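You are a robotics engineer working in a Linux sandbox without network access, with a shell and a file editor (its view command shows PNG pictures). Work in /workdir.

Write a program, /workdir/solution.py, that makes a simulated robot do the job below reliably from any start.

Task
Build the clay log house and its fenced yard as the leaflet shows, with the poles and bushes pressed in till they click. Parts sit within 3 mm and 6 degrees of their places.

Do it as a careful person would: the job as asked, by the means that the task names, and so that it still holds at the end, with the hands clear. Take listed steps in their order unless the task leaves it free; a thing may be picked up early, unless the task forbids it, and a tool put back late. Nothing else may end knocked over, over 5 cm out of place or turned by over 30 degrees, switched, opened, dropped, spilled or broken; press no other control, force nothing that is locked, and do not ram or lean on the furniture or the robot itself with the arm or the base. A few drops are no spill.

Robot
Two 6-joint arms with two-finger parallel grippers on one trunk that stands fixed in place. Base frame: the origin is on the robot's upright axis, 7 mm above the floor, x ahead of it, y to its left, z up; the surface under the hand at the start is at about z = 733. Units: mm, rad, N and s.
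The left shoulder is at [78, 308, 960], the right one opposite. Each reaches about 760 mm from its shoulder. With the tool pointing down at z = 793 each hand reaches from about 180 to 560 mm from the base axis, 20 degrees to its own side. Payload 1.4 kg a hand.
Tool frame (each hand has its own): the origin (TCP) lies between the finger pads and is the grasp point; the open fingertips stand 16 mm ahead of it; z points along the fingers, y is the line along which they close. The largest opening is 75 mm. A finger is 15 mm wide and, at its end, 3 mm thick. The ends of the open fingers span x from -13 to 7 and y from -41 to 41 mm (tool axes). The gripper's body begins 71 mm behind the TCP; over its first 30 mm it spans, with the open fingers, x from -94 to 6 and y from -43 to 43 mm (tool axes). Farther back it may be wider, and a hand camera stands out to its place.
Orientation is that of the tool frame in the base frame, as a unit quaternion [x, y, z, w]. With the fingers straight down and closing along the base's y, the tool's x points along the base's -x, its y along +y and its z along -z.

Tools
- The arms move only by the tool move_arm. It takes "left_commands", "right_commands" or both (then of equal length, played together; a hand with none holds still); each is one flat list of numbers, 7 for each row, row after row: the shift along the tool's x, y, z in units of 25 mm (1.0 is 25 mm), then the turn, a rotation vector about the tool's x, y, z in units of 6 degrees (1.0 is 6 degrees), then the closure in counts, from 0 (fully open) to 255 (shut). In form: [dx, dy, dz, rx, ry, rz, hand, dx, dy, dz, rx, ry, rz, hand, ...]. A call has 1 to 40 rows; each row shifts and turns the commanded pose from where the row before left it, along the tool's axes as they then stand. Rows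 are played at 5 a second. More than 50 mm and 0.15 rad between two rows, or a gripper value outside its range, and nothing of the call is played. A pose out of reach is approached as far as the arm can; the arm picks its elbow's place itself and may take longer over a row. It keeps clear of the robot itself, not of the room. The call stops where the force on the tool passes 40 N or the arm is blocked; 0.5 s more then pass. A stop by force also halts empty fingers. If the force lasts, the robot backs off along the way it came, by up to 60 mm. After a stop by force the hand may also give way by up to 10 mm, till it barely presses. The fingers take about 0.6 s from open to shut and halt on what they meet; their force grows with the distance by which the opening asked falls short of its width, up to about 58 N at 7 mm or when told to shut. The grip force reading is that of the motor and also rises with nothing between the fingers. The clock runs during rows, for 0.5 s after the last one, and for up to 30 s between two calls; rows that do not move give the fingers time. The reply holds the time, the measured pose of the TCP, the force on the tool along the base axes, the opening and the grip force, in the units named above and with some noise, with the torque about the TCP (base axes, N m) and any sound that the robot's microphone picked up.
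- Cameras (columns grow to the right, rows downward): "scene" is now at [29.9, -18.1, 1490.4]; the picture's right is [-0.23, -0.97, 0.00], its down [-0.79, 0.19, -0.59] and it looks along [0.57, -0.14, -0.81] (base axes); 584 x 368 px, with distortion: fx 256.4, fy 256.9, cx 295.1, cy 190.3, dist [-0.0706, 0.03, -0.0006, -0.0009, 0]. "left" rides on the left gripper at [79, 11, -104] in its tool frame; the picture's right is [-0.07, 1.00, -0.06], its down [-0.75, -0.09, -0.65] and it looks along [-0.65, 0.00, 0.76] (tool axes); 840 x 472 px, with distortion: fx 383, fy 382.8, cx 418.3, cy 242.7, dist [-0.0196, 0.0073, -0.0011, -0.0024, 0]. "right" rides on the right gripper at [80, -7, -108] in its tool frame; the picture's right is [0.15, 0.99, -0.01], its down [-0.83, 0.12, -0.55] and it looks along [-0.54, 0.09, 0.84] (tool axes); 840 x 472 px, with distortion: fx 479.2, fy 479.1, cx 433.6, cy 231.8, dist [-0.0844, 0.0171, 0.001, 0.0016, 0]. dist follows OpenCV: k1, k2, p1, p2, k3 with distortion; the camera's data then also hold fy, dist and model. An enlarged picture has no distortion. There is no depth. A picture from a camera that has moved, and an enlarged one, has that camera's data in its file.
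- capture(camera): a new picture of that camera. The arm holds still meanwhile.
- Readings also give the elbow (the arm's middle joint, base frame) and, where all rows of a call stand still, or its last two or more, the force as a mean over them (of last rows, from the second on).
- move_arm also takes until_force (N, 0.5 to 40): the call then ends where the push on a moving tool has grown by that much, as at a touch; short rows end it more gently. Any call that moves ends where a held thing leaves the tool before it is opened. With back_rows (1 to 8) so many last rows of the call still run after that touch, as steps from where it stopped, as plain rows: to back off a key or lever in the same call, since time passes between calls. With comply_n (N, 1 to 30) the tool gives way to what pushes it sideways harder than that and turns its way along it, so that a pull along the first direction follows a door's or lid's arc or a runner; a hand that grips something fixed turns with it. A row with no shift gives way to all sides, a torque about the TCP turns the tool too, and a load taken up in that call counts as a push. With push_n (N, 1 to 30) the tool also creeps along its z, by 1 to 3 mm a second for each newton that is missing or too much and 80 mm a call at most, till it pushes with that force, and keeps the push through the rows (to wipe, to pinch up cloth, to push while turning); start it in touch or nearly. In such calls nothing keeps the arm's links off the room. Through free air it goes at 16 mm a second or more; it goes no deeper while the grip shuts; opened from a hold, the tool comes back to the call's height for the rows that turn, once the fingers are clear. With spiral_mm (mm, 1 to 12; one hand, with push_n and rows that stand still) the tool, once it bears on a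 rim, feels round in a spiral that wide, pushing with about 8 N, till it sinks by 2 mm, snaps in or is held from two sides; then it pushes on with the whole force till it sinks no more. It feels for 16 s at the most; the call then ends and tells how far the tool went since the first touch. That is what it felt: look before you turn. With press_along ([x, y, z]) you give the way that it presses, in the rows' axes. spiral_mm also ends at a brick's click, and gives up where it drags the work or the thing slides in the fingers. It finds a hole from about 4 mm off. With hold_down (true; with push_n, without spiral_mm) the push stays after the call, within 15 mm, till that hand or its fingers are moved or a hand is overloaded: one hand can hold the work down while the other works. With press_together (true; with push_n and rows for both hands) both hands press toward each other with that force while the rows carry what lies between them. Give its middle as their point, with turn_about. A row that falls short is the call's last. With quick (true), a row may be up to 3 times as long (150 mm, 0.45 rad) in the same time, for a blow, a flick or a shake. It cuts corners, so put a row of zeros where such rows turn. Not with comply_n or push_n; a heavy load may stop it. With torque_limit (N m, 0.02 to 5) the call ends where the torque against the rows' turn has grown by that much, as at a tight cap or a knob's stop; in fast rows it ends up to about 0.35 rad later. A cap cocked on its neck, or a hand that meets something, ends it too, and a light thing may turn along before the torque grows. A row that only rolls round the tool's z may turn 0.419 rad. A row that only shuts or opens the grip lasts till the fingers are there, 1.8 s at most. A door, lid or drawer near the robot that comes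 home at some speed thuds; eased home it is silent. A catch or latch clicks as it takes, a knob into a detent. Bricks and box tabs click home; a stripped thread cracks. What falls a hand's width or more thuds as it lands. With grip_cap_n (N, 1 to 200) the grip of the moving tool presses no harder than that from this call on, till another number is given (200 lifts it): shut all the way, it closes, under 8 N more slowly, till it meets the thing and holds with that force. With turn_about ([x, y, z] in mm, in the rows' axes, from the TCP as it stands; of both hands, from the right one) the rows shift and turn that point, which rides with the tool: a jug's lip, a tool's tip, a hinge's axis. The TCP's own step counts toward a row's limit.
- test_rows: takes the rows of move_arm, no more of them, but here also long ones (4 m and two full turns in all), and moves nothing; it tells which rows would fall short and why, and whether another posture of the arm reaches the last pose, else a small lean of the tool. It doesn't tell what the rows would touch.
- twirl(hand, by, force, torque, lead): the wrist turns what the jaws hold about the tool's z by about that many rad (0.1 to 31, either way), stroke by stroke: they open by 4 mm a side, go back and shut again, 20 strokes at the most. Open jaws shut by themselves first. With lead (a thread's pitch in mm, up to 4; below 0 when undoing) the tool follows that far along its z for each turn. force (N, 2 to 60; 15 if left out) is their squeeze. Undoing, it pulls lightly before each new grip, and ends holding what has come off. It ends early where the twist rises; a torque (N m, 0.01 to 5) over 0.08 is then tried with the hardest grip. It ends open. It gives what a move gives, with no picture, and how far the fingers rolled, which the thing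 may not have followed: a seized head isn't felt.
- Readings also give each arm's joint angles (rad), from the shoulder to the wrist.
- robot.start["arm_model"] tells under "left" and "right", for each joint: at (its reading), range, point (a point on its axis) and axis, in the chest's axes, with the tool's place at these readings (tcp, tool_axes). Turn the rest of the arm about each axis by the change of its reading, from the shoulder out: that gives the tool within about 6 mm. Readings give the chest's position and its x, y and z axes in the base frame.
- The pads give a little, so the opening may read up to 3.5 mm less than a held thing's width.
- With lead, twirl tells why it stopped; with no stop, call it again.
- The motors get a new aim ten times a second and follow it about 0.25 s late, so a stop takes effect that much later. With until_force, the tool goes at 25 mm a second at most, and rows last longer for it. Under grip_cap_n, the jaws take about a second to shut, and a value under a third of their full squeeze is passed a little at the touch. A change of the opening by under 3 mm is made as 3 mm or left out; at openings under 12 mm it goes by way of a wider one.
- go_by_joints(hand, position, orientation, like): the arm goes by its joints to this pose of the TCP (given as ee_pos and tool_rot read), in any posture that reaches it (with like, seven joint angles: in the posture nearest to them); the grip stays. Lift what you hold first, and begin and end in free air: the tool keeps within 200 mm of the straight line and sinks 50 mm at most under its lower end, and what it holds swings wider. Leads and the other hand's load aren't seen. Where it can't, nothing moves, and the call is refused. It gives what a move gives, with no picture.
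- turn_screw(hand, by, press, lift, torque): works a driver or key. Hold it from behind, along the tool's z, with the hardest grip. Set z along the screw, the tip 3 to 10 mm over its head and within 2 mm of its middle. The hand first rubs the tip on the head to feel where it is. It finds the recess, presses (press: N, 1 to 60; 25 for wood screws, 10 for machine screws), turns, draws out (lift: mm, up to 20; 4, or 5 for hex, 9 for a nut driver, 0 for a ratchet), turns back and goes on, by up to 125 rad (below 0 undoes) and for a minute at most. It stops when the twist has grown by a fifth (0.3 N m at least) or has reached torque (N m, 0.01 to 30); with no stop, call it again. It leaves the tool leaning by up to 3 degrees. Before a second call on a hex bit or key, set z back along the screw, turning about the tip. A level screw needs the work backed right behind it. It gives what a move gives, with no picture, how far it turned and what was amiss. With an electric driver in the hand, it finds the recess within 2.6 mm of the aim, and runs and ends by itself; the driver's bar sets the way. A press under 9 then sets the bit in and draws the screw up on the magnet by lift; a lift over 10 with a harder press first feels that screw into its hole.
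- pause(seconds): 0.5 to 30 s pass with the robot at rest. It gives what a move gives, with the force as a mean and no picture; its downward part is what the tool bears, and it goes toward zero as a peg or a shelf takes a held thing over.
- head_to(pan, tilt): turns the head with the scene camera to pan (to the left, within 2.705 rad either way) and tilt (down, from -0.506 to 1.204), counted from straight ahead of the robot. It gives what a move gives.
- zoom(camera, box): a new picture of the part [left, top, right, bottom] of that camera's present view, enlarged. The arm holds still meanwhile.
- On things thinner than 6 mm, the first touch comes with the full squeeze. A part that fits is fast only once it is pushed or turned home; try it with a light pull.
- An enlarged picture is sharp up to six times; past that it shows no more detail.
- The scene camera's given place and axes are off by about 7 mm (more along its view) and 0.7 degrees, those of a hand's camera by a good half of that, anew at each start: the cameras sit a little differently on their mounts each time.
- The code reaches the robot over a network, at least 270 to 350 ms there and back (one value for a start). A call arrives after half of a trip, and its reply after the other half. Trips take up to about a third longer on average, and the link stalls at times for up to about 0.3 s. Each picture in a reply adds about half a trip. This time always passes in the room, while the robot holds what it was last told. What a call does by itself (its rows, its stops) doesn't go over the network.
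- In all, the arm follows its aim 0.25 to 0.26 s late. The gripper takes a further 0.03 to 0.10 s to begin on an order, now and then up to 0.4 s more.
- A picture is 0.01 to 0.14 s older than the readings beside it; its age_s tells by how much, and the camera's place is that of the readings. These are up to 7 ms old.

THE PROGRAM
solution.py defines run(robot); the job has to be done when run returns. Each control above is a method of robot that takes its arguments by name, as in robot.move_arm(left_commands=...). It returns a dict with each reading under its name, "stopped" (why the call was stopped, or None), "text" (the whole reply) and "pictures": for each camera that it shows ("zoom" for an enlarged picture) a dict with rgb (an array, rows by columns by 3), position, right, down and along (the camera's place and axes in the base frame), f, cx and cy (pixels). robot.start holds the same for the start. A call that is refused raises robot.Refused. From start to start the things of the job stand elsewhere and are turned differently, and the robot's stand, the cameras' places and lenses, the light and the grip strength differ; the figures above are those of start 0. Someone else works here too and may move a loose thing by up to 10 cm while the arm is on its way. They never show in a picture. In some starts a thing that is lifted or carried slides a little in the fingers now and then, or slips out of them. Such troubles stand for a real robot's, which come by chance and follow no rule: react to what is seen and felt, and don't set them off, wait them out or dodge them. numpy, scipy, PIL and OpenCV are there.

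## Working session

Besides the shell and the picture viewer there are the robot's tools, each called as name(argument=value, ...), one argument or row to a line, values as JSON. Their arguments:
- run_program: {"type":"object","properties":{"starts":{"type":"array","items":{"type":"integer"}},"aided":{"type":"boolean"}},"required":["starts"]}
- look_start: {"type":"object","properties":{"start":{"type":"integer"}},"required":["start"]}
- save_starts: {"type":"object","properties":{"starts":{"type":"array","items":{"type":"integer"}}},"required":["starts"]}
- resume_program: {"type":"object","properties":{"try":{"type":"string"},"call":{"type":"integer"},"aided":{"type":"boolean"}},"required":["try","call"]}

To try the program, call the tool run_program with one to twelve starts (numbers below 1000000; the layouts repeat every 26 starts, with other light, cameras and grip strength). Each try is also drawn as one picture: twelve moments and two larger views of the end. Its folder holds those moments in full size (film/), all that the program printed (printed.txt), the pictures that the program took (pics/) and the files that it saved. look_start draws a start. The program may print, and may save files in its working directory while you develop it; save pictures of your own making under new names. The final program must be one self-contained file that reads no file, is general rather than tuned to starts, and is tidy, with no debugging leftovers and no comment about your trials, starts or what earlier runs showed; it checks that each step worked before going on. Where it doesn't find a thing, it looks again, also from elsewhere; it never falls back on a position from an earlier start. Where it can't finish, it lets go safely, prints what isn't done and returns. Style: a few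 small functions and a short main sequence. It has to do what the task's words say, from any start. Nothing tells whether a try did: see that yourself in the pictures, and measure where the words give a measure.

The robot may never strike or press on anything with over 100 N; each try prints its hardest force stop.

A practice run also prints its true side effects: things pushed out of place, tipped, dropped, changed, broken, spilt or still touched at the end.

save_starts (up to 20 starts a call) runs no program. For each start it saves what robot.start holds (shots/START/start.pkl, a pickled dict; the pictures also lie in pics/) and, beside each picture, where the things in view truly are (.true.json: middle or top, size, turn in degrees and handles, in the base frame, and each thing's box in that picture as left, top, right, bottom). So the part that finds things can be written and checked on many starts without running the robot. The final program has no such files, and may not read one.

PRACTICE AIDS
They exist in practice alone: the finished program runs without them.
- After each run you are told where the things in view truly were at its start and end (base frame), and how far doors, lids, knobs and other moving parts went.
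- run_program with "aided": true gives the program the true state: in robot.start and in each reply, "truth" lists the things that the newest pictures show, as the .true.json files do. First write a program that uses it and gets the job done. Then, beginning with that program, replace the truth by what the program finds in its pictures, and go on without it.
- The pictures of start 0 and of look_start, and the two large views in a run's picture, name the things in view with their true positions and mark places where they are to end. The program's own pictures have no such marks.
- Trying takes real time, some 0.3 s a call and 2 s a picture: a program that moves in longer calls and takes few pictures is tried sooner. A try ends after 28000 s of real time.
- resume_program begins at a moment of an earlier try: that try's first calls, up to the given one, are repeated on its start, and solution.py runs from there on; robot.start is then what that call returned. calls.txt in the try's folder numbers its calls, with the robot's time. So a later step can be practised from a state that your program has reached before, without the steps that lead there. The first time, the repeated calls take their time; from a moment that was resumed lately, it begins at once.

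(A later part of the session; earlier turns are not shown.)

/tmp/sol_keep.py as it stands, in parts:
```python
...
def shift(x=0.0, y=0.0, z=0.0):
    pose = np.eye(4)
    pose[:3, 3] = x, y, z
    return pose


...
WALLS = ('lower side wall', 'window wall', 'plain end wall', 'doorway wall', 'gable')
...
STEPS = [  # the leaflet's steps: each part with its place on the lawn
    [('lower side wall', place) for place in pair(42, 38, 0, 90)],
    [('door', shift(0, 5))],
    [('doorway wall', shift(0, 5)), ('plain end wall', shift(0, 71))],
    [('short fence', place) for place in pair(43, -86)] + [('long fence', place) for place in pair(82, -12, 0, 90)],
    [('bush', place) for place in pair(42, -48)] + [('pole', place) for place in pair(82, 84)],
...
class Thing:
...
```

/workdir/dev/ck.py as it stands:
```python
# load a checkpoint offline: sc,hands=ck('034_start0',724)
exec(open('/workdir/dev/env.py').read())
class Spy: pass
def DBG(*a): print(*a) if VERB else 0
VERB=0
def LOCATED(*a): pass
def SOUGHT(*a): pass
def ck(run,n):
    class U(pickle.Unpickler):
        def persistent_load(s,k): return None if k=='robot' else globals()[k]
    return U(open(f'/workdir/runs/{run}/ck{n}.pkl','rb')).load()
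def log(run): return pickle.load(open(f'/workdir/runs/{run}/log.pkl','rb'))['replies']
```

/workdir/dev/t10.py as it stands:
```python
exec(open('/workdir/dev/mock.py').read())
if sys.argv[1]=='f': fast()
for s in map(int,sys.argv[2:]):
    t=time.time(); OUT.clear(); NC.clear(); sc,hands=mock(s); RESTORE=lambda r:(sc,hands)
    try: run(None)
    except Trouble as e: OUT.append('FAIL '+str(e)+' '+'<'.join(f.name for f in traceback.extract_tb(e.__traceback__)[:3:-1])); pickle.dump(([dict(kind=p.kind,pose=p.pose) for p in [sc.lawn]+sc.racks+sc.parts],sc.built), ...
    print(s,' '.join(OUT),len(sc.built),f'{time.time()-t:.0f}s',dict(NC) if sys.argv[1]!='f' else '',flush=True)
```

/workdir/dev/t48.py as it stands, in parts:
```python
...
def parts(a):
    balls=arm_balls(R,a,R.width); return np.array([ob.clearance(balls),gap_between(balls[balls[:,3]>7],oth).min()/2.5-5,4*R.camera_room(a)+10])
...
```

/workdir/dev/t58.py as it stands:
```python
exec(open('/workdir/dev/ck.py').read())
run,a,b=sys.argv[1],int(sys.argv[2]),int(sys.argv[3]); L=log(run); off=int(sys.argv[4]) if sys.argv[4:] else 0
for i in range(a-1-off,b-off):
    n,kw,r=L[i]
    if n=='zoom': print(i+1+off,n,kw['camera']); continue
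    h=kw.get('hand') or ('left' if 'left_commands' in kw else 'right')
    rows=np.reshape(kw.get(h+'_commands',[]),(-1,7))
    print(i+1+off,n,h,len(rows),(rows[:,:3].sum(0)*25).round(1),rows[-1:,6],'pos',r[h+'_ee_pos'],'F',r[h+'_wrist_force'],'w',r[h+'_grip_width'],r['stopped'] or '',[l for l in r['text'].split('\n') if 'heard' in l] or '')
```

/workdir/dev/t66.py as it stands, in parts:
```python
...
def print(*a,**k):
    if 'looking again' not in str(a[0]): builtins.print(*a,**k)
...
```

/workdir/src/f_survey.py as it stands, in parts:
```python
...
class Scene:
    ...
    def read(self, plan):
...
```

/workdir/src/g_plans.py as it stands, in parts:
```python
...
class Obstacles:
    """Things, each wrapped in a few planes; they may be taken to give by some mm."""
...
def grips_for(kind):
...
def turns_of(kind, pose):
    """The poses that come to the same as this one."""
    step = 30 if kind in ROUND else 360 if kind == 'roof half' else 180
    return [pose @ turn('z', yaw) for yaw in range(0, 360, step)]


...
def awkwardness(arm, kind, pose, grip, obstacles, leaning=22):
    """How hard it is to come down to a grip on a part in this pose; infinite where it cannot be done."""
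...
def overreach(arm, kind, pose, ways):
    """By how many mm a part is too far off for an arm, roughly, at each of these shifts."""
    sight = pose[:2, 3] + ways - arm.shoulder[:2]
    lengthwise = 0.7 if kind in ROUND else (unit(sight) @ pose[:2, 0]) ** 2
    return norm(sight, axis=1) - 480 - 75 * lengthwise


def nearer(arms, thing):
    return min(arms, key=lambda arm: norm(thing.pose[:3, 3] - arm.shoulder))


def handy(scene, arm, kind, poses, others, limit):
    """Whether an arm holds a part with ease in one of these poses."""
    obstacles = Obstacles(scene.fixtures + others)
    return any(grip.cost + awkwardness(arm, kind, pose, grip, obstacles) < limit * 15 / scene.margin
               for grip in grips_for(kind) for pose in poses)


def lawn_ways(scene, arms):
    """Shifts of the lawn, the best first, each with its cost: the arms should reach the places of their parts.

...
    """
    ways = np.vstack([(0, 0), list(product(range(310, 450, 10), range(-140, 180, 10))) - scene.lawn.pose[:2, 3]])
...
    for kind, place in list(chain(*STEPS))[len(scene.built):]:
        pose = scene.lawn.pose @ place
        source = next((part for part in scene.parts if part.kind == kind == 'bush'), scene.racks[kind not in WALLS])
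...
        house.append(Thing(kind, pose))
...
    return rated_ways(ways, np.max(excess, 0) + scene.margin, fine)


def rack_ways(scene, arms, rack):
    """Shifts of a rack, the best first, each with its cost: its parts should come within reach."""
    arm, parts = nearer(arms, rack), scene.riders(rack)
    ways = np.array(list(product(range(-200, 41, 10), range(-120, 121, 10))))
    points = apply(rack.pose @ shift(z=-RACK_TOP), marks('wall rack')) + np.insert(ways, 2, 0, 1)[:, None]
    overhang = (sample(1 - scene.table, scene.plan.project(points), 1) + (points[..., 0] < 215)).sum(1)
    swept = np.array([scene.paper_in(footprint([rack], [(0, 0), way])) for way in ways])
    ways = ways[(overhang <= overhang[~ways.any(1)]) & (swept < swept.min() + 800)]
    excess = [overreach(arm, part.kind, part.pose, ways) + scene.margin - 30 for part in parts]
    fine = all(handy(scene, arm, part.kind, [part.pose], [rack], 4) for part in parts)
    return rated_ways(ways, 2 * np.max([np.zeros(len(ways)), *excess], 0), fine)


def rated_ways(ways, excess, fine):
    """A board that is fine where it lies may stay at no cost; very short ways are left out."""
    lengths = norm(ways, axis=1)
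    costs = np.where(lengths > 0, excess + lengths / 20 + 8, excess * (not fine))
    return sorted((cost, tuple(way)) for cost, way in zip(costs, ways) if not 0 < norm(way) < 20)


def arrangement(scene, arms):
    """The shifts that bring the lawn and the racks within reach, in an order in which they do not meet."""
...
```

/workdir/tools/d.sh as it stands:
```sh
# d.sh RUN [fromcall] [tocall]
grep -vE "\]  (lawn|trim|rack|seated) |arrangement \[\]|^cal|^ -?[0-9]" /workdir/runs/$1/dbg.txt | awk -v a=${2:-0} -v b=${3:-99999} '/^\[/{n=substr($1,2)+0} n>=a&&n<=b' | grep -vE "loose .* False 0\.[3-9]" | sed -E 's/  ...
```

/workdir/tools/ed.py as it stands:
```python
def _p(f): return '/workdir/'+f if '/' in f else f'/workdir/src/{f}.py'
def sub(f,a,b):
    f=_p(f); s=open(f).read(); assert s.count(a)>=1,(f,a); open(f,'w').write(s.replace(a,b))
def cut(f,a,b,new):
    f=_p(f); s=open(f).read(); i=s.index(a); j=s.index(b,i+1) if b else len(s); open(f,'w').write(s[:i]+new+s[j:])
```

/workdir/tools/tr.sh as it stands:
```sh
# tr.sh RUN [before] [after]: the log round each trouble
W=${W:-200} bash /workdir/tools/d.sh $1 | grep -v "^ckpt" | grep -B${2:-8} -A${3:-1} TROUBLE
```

View /workdir/v/a.png

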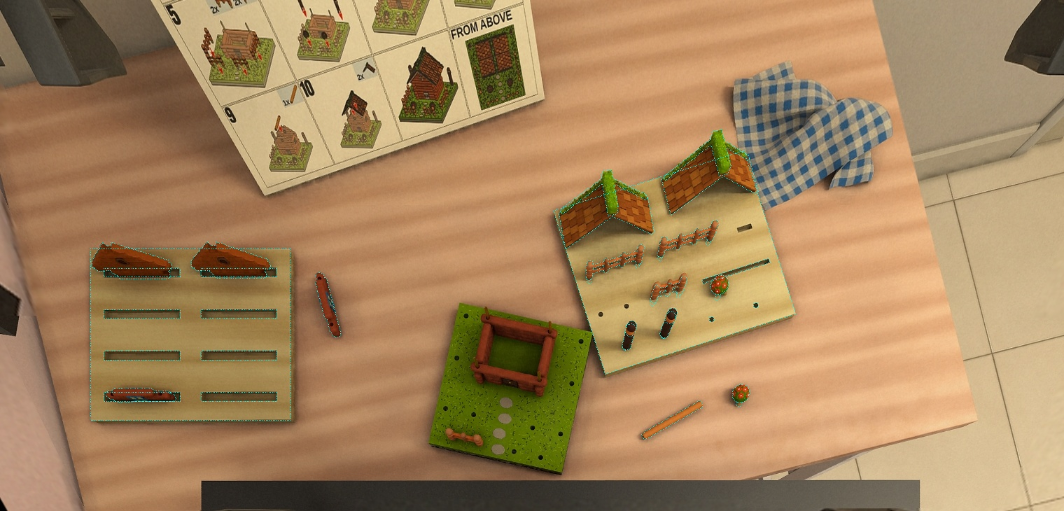

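```bash
cd /workdir && cat > /tmp/e.py <<'EOF'
exec(open('/workdir/tools/ed.py').read())
cut('g_plans','def lawn_ways(','def rack_ways(','''def lawn_ways(scene, arms):
    """Shifts of the lawn, the best first, each with its cost: the arms should reach the places of their parts.

    A place that is too far off is left to the other arm, but neither gets at one that is too near the trunk.
    """
    ways = np.vstack([(0, 0), list(product(range(310, 450, 10), range(-140, 180, 10))) - scene.lawn.pose[:2, 3]])
    excess, house, fine, possible = [np.full(len(ways), -scene.margin)], scene.house, True, True
    for kind, place in list(chain(*STEPS))[len(scene.built):]:
        pose = scene.lawn.pose @ place
        source = next((part for part in scene.parts if part.kind == kind == 'bush'), scene.racks[kind not in WALLS])
        seats, too_near = turns_of(kind, pose), 255 - pose[0, 3] - ways[:, 0]
        excess += [overreach(nearer(arms, source), kind, pose, ways), too_near, 5 * too_near - 10]
        fine = fine and handy(scene, nearer(arms, source), kind, seats, house, 1.5)
        possible = possible and any(handy(scene, arm, kind, seats, house, np.inf) for arm in arms)
        house.append(Thing(kind, pose))
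    excess[0][0] += 300 * (not possible)
    return rated_ways(ways, np.max(excess, 0) + scene.margin, fine)


''')
EOF
python3 /tmp/e.py; ls runs/065_start180/ck* | sed 's/.*ck//' | tr '\n' ' '; cat > /tmp/t.py <<'EOF'
exec(open('/workdir/dev/ck.py').read())
for n in (64,188,386):
    sc,hands=ck('065_start180',n)
    for m in (15,25,45):
        sc.margin=m; t0=time.time(); print(n,m,sc.lawn.pose[:2,3],[(b.kind,w.round()) for b,w in arrangement(sc,hands)],round(time.time()-t0,1))
kind,place=list(chain(*STEPS))[len(sc.built)]
for dx in range(0,40,5):
    seats=turns_of(kind,shift(dx)@sc.lawn.pose@place); print(seats[0][0,3].round(),[round(min(awkwardness(h,kind,s,g,Obstacles(sc.fixtures)) for s in seats for g in grips_for(kind)),1) for h in hands],end=' ')
EOF
python3 /tmp/t.py; for s in 159 175; do W=150 tools/tr.sh 065_start$s 7 3 | cut -c1-170; done
```

```text
188.pkl 216.pkl 246.pkl 278.pkl 323.pkl 354.pkl 386.pkl 408.pkl 427.pkl 446.pkl 465.pkl 484.pkl 587.pkl 64.pkl 688.pkl 824.pkl 945.pkl 64 15 [467.56 186.9 ] [('yard rack', array([-100,  -60])), ('lawn', array([-128., -127.]))] 2.6
64 25 [467.56 186.9 ] [('yard rack', array([-100,  -60])), ('lawn', array([-128., -127.]))] 2.6
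64 45 [467.56 186.9 ] [('yard rack', array([-100,  -60])), ('lawn', array([-128., -127.]))] 2.5
188 15 [319.26  69.21] [('yard rack', array([-10, -20])), ('lawn', array([ 21., -19.]))] 1.1
188 25 [319.26  69.21] [('yard rack', array([-10, -20])), ('lawn', array([ 21., -19.]))] 1.1
188 45 [319.26  69.21] [('yard rack', array([-20, -20])), ('lawn', array([ 21., -19.]))] 1.2
386 15 [319.26  69.21] [('yard rack', array([-10, -20])), ('lawn', array([ 21., -19.]))] 1.0
386 25 [319.26  69.21] [('yard rack', array([-10, -20])), ('lawn', array([ 21., -19.]))] 1.1
386 45 [319.26  69.21] [('yard rack', array([-20, -20])), ('lawn', array([ 21., -19.]))] 1.1
226.0 [inf, inf] 231.0 [np.float64(6.5), inf] 236.0 [np.float64(3.2), inf] 241.0 [np.float64(1.8), inf] 246.0 [np.float64(0.8), np.float64(0.0)] 251.0 [np.float64(0.2), np.float64(0.0)] 256.0 [np.float64(0.0), np.float64(0.0)] 261.0 [np.float64(0.0), np.float64(0.0)] [425] located #44 long fence 0.6 [-0.4 -2.7 -1.7 3.4 -0.6 0.6] 0.39 0.61 0.61 0.61 
[431] gripped [-0.2 0.3 0.5 0 0.3 0.2] 7.0
[432] fetched long fence right 1.49
[438] located #45 long fence 0.5 [3.1 0.4 -3.9 0.6 -0.5 -0.9] 0.40 0.39 0.52 0.52 
[442] landed [-1.2 0.1 -2.6 0.1 0.1 -0.1] [-0.2, 0.0, 1.0]
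[443] probed [-1.4 0.4 3.9 0.3 0.2 -0 ] [-1.6, 0.2, 6.4]
[446] landed [1.3 0.6 -5.1 0.1 -0.1 -0.1] [-0.1, 1.0, 2.8]
[447] TROUBLE Trouble('stopped in row 2 (right hand): the force on the tool passed its limit at 40 N (the readings are from after the stop); the comma
[465] surveyed; missing [] wall [672 5.9]
[465] fetched long fence right 0.1
[469] located #46 long fence 0.6 [-2.4 0 2.3 0.8 -1.6 0.1] 0.61 0.61 0.61 0.61 
[252] SEAT lower side wall 
[252] ===== door
[257] located #18 door 0.68 [3.6 -3.2 -3.7 -0.8 -0.1 -0 ] 0.40 0.71 0.36 0.71 
[261] gripped [0 -0 1.3 0 0.1 -0.2] 4.9
[262] fetched door right 0.19
[268] located #19 door 0.48 [-1.8 0.2 1.5 0.2 0.1 0.1] 0.48 0.14 0.48 0.49 
[272] landed [0.2 0.3 -2.9 0.4 0.1 -0.1] [-0.5, -1.1, 5.1]
[274] TROUBLE Trouble('stopped in row 2 (right hand): the force on the tool passed its limit at 40 N (the readings are from after the stop); the comma
[293] surveyed; missing [] wall [590 10.4]
[293] fetched door right 0.04
[297] located #20 door 0.5 [-0.3 -0.1 -0 0.1 1.7 0 ] 0.49 0.47 0.50 0.49 
```

```bash
cd /workdir && python3 dev/t58.py 065_start159 443 451 | cut -c1-200;  python3 dev/t58.py 065_start175 270 278 | cut -c1-200; for s in 171 181 178 177 167; do echo == $s; W=150 tools/tr.sh 065_start$s 5 0 | cut -c1-150; done
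```

```text
443 move_arm right 2 [ 2.1 -4.5  7.9] [255.] pos [363.2, -72.4, 790.8] F [-1.6, 0.2, 6.4] w 7.0  
444 move_arm right 3 [ -9.2   6.6 -39.9] [255.] pos [363.2, -72.3, 805.0] F [2.0, 0.9, -1.2] w 7.0  
445 go_by_joints right 0 [0. 0. 0.] [] pos [355.6, -75.7, 811.1] F [-1.0, -1.9, -1.9] w 7.0  
446 move_arm right 8 [ 0.2 -0.9 38.6] [255.] pos [360.7, -72.8, 789.7] F [-0.1, 1.0, 2.8] w 7.0  
447 move_arm right 2 [ 1.3 -3.2  8.5] [255.] pos [359.8, -73.2, 785.5] F [-0.4, -0.6, 1.4] w 7.0 stopped in row 2 (right hand): the force on the tool passed its limit at 40 N (the readings are from af
448 go_by_joints left 0 [0. 0. 0.] [] pos [336.3, 302.3, 1195.7] F [0.2, -1.7, -0.7] w 74.5  
449 pause right 0 [0. 0. 0.] [] pos [359.8, -73.0, 785.4] F [-0.1, -0.7, 0.2] w 7.0  
450 move_arm right 7 [ -6.4   2.4 -65.6] [255.] pos [358.0, -74.8, 841.3] F [-0.5, 0.6, -1.7] w 7.0  
451 go_by_joints right 0 [0. 0. 0.] [] pos [336.7, -300.5, 1201.7] F [-1.5, 1.4, -3.0] w 7.0  
270 move_arm right 6 [12.5 -3.4 26.6] [255.] pos [361.9, -28.1, 796.2] F [0.4, 0.5, 1.2] w 4.9  
271 go_by_joints right 0 [0. 0. 0.] [] pos [349.0, -36.6, 795.6] F [-0.4, 0.0, -3.2] w 4.9  
272 move_arm right 8 [16.2 -3.7 33.6] [255.] pos [359.9, -29.3, 781.7] F [-0.5, -1.1, 5.1] w 4.9  
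273 move_arm right 4 [18.1 11.2 -1.4] [255.] pos [359.4, -29.1, 784.1] F [-2.1, -0.7, 6.0] w 4.9  
274 move_arm right 2 [-10.3   0.1   5. ] [255.] pos [359.5, -26.5, 778.7] F [-1.1, -0.4, -0.1] w 4.9 stopped in row 2 (right hand): the force on the tool passed its limit at 40 N (the readings are fro
275 go_by_joints left 0 [0. 0. 0.] [] pos [326.0, 300.7, 1192.2] F [0.8, 0.1, 3.6] w 74.6  
276 pause right 0 [0. 0. 0.] [] pos [359.4, -26.7, 778.6] F [-0.1, 0.0, 0.1] w 4.9  
277 move_arm right 7 [-15.1  -1.1 -64.6] [255.] pos [357.9, -29.0, 833.9] F [3.4, 2.2, -2.2] w 4.9  
278 go_by_joints right 0 [0. 0. 0.] [] pos [356.0, -30.5, 842.5] F [0.5, 0.8, -1.9] w 4.9  
== 171
[260] located #12 doorway wall 0.74 [1.9 2.4 -1.9 0.5 -0.6 -0.1] 0.75 0.75 0.75 0.75 
[264] gripped [-0.6 -0.2 -1.5 -0.1 0 0.1] 9.9
[265] fetched doorway wall left 1.6
[271] located #13 doorway wall 0.73 [-2.4 -0.3 -3.4 -0.4 3.9 -0.4] 0.75 0.16 0.75 0.75 
[275] landed [-0.4 0.3 -4.6 -0 0.1 -0.3] [-0.3, 0.6, 3.1]
[276] TROUBLE Trouble('something is in the way of the doorway wall') press < insert < _dropping < place_part | 
--
[806] landed [-0.3 2.2 -0.5 -0.1 0.5 -0.1] [-0.6, 1.6, 4.5]
[807] probed [-3.8 -0.4 -1.4 0.7 0.7 -0.7] [-0.3, -1.2, 8.0]
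[808] pushed 5 [-2.1 0.6 -0.7 0.5 0.3 -0.3] [-0.6, -1.6, 6.8] []
[816] located #59 beam 0.66 [-2.9 0.4 0 0 0.4 -0.6] 0.68 0.69 0.68 0.68 
[823] located #60 beam 0.67 [-0.5 -0.3 0.2 0.1 -0.1 -0.3] 0.67 0.67 0.67 0.67 
[823] TROUBLE Trouble('the beam has not stayed in its place') release < _release < place_part | 
== 181
[750] gripped [-2.6 1.2 8.6 0.8 1.5 -0.3] 9.0
[751] ===== pass right [430 0 970 -24.5 -31.9 101.3]
[758] located #66 beam 0.67 [-0.3 -0.6 -0.1 0.2 -1.2 -0.2] 0.67 0.66 0.67 0.66 
[765] gripped [0.7 0.6 -1.3 0.1 -0.2 0.4] 9.0
[771] fetched beam left 3.24
[780] TROUBLE Lost('the beam is not made out') sight < measure < insert < _dropping < place_part | 
[798] surveyed; missing [] wall [572 -2.3]
[798] fetched beam left 3.24
[810] TROUBLE Lost('the beam is not made out') sight < measure < insert < _dropping < place_part | 
== 178
[188] SEAT lower side wall 
[188] ===== door
[194] located #9 door 0.62 [5.2 -0.8 -1.8 1.9 0.5 3 ] 0.30 0.63 0.63 0.64 
[197] gripped [-0.1 0.2 -0.4 0 0 0 ] 5.0
[198] fetched door right 0.22
[200] TROUBLE Trouble('stopped (right hand): the held thing left the tool; the commanded pose is now the measured one') heed < jump < travel < insert 
--
[479] pushed 10 [3.2 -1.1 2.1 -0.2 -0.9 0.1] [-0.4, -1.5, 13.9] []
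[480] pushed 15 [3.5 -0.8 1.6 -0.3 -0.8 -0 ] [-0.5, 0.3, 18.3] []
[483] landed [-0.4 0.2 2.1 -0.2 0.1 -0 ] [0.3, -0.9, 5.6]
[484] probed [-0.6 -1.1 10 -0.2 -0.1 0.2] [0.0, -1.1, 10.0]
[489] located #32 short fence 0.62 [-0.1 0 0.4 0 0.7 0 ] 0.62 0.58 0.58 
[489] TROUBLE Trouble('the short fence does not go in') insert < _dropping < place_part | 
--
[671] gripped [-0.1 -0.3 -0.4 0 0.3 0.2] 22.3
[672] fetched bush right 5.98
[685] located #48 bush 0.6 [0.5 -5.4 -1.3 22.1 -4.6 -0 ] 0.49 0.48 
[693] located #49 bush 0 [0 0 0 0 -0 0.] 0.00 0.00 
[693] located #50 upturned bush 0.19 [3.5 -1.1 11.5 3.1 -1.1 -0.1] 0.18 0.20 0.12 0.15 
[693] TROUBLE Lost('the bush is not where it was') examine < fetch < place_part | 
--
[1143] landed [-1.6 -0.9 -4.3 0 0.6 -0.1] [0.2, 1.4, 1.1]
[1144] probed [-0.3 0.7 -2.1 -0.4 -0.3 -0 ] [-3.8, -2.4, 4.5]
[1145] pushed 5 [0.1 0.1 -1.7 -0 0.2 -0 ] [-1.8, -1.1, 2.1] []
[1153] located #111 roof half 0.45 [-1.6 -0 2.5 -1.5 -0.4 0.1] 0.46 0.49 0.46 0.47 
[1158] located #112 roof half 0.52 [-0.8 -0.8 0.7 -1.5 -0.7 -0.7] 0.52 0.53 0.53 0.53 
[1158] TROUBLE Trouble('the roof half has not stayed in its place') release < _release < place_part | 
--
[1196] landed [-0.4 1.5 -5.2 -0.1 0.1 0.1] [1.3, 1.8, 0.1]
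[1197] pushed 5 [-0.6 0 -0.7 0 -0.2 -0.1] [-1.0, -0.7, 4.6] []
[1205] located #123 roof half 0.44 [-2.6 -0.5 2.5 -2.1 -0.3 0.2] 0.46 0.47 0.48 0.48 
[1208] located #124 roof half 0.44 [-2.5 -0.8 2.1 -2 -0.4 0.2] 0.47 0.48 0.49 0.49 0.49 
[1215] located #125 roof half 0.46 [-0.6 -0.8 0.6 -1.1 0.4 -0.9] 0.47 0.48 0.47 0.47 
[1215] TROUBLE Trouble('the roof half has not stayed in its place') release < _release < place_part | 
--
[1286] SEAT roof half 
[1286] ===== back [('wall rack', (array([57.98, -53.58]), np.float64(-0.5)))]
[1286] ===== push wall rack [75.3 -20.9]
[1297] hauled [75.3 -20.9] [76.5 -21.7 1.8 -0.1 -0.6 -0.1] [-0.5, -0.9, 2.0]
[1306] ===== back [('wall rack', (array([-5.89, -34.64]), np.float64(0.0)))]
[1306] TROUBLE Stuck('the racks are not back in their places') put_racks_back | 
== 177
[432] ===== bush
[441] located #30 bush 0.6 [7.4 -11.7 6.2 -58.5 -57 0 ] 0.59 0.50 
[446] gripped [-1.3 -1.1 -0.8 0 0.2 -0.2] 22.0
[447] fetched bush right 4.31
[451] located #31 bush 0.6 [2.9 -0.1 2.3 -4 -1.5 -0 ] 0.35 
[452] TROUBLE Trouble('the bush has slid too far in the fingers') measure < insert < _dropping < place_part | 
--
[562] pushed 18 [3.1 -2.7 -6.2 -0.4 -0.8 0.2] [3.5, 5.1, 15.6] ['heard: snap']
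[566] SEAT pole 
[566] ===== pole
[573] located #39 pole 0.11 [0.5 5.8 -14.4 -9.8 0.5 -0.1] 0.10 0.09 0.13 0.12 
[573] located #40 pole 0.14 [-0 -1.8 14.7 3.9 1.9 0.1] 0.14 0.11 0.16 0.16 
[573] TROUBLE Lost('the pole is not where it was') examine < fetch < place_part | 
== 167
[602] pushed 10 [-0.9 1.4 -0.3 0.1 0.2 0.1] [-0.8, -0.6, 10.8] []
[603] pushed 18 [-2.8 2.3 -2 0.5 0.4 0 ] [0.5, 1.3, 13.7] ['heard: snap']
[607] SEAT bush 
[607] ===== pole
[614] located #54 pole 0.18 [3.9 -20.5 1.5 -1.9 1.1 -6.8] 0.13 0.20 0.21 0.22 
[614] TROUBLE Lost('the pole is not where it was') examine < fetch < place_part | 
--
[868] located #75 gable 0.66 [0.5 -0.7 -0.2 -1.2 0.1 0.3] 0.66 0.67 0.67 0.67 
[868] SEAT gable 
[868] ===== beam
[875] located #76 beam 0.6 [-1.8 3.6 -5.2 -0.1 -1 0.7] 0.28 0.38 0.38 0.64 
[883] gripped [-1.2 -4.3 2.8 -1.5 -0.1 -0.3] 8.6
[884] TROUBLE Trouble('stopped in row 5 (right hand): the held thing left the tool; the commanded pose is now the measured one') heed < play < slide <
--
[1091] hauled [-14.2 63.9] [-3.9 50.7 -1.5 -1.5 -1.9 -0.7] [4.4, -14.0, -1.6]
[1099] ===== back [('yard rack', (array([86.28, 65.77]), np.float64(-1.0000000000000142)))]
[1099] ===== push yard rack [104.7 28 ]
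[1112] hauled [104.7 28 ] [107.5 28.5 2.9 -0.1 -0.9 -0.1] [-2.8, 0.4, 2.9]
[1120] ===== back [('yard rack', (array([-7.41, 44.83]), np.float64(-0.5)))]
[1120] TROUBLE Stuck('the racks are not back in their places') put_racks_back | 
```

```bash
cd /workdir && ls && wc -l src/*.py && awk 'length>120 {print FILENAME": "FNR}' src/*.py; cat tools/all.sh; cat tools/final.py; cat mk.sh
```

```text
dev
mk.sh
pics
runs
shots
solution.py
src
start0
tools
v
    85 src/a_geometry.py
   183 src/b_parts.py
   250 src/c_views.py
   163 src/d_outlines.py
   285 src/e_arm.py
   309 src/f_survey.py
   434 src/g_plans.py
   352 src/h_hands.py
   144 src/i_fitting.py
   207 src/j_boards.py
   214 src/k_main.py
  2626 total
src/i_fitting.py: 81
export OMP_NUM_THREADS=1 OPENBLAS_NUM_THREADS=1; cd /workdir
(python3 dev/t10.py $1 $(seq 0 12) > /tmp/s0.txt 2>&1 &  python3 dev/t10.py $1 $(seq 13 25) > /tmp/s1.txt 2>&1; wait); cat /tmp/s0.txt /tmp/s1.txt | grep -v "looking again"
import glob,re
s=''.join(open(f).read() for f in sorted(glob.glob('/workdir/src/*.py')))
def sub(a,b):
    global s
    assert a in s,a
    s=s.replace(a,b)
s=re.sub(r"(?m)^ *(if [^\n]*: )?(DBG|LOCATED|SOUGHT|SCOUTED|SURVEYED|TROUBLE|CKPT)\(.*\n",'',s)
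s=re.sub(r"(?m)^ *STATE\[.*\n",'',s)
sub('''    if RESUME: scene, hands = RESTORE(robot)
    else:
        hands = [Hand(robot, 'left'), Hand(robot, 'right')]
        scene = find_work(robot, hands)
''','''    hands = [Hand(robot, 'left'), Hand(robot, 'right')]
    scene = find_work(robot, hands)
''')
sub('''    if not scene.built:
        persist(''','    persist(')
sub('''    for kind, place in list(chain(*STEPS))[len(scene.built):]:
        if not persist''','''    for kind, place in chain(*STEPS):
        if not persist''')
sub('range(TRIES)','range(10)')
s=re.sub(r'\n+# -------','\n\n\n# -------',s)
s=re.sub(r'\n{4,}','\n\n\n',s).rstrip()+'\n'
assert not re.search(r'\b(DBG|SOUND|SCOUTED|LOCATED|SOUGHT|SURVEYED|TROUBLE|CKPT|RESTORE|RESUME|STATE|TRIES)\b',s)
compile(s,'s','exec'); open('/workdir/solution.py','w').write(s); print(s.count('\n'),'lines')
#!/bin/bash
# mk.sh [run call]
cd /workdir; cat src/*.py ${MAIN:-} dev/dbg.py > solution.py
if [ -n "$1" ]; then echo "RESUME=('$1',$2)" >> solution.py; else echo "RESUME=None" >> solution.py; fi
python3 -c "compile(open('solution.py').read(),'s','exec')"
```

```bash
cd /workdir && sed -n 70,90p src/i_fitting.py; timeout 570 bash tools/all.sh f | awk '{print $1,$(NF-1),$NF}'
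```

```text
        return (self.hand.held.pose - self.seat)[2, 3]

    def press(self, leeway):
        """Pushes the load home; tells whether it got there."""
        hand = self.hand
        if self.height > 12:
            hand.slide(hand.holding(shift(z=10) @ self.seat), 10)
            if self.height > 20:
                raise Trouble(f'something is in the way of the {self.kind}')
        for force in (10, 18, 26, 32, 37) if self.kind in CLICKING else (5, 10, 15):
            hand.slide(hand.holding(self.seat), 10, (0, 0, -force))
            DBG(' pushed', force, untwist(inv(self.seat) @ hand.held.pose), hand.reply[hand.name + '_wrist_force'], SOUND(hand.reply))
            if hand.clicks if self.kind in CLICKING else self.height < 1.8 + leeway - force / 8:
                return True
        return False

    def enter(self):
        """Feels whether the load has found its way in."""
        hand, depth = self.hand, ENTRIES[self.kind][1] - 4.5
        if self.kind == 'door':
            hand.slide(hand.holding(shift(z=5) @ self.seat), 5, 3 * (self.seat @ self.tip)[:3, 0] - (0, 0, 4))
0 20 14s
1 20 21s
2 20 17s
3 20 20s
4 20 18s
5 20 24s
6 20 36s
7 20 22s
8 20 16s
9 20 24s
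10 20 18s
11 20 26s
12 20 11s
13 20 14s
14 20 15s
15 20 18s
16 20 44s
17 20 15s
18 20 13s
19 20 13s
20 20 14s
21 20 16s
22 20 25s
23 20 15s
24 20 19s
25 20 17s
```

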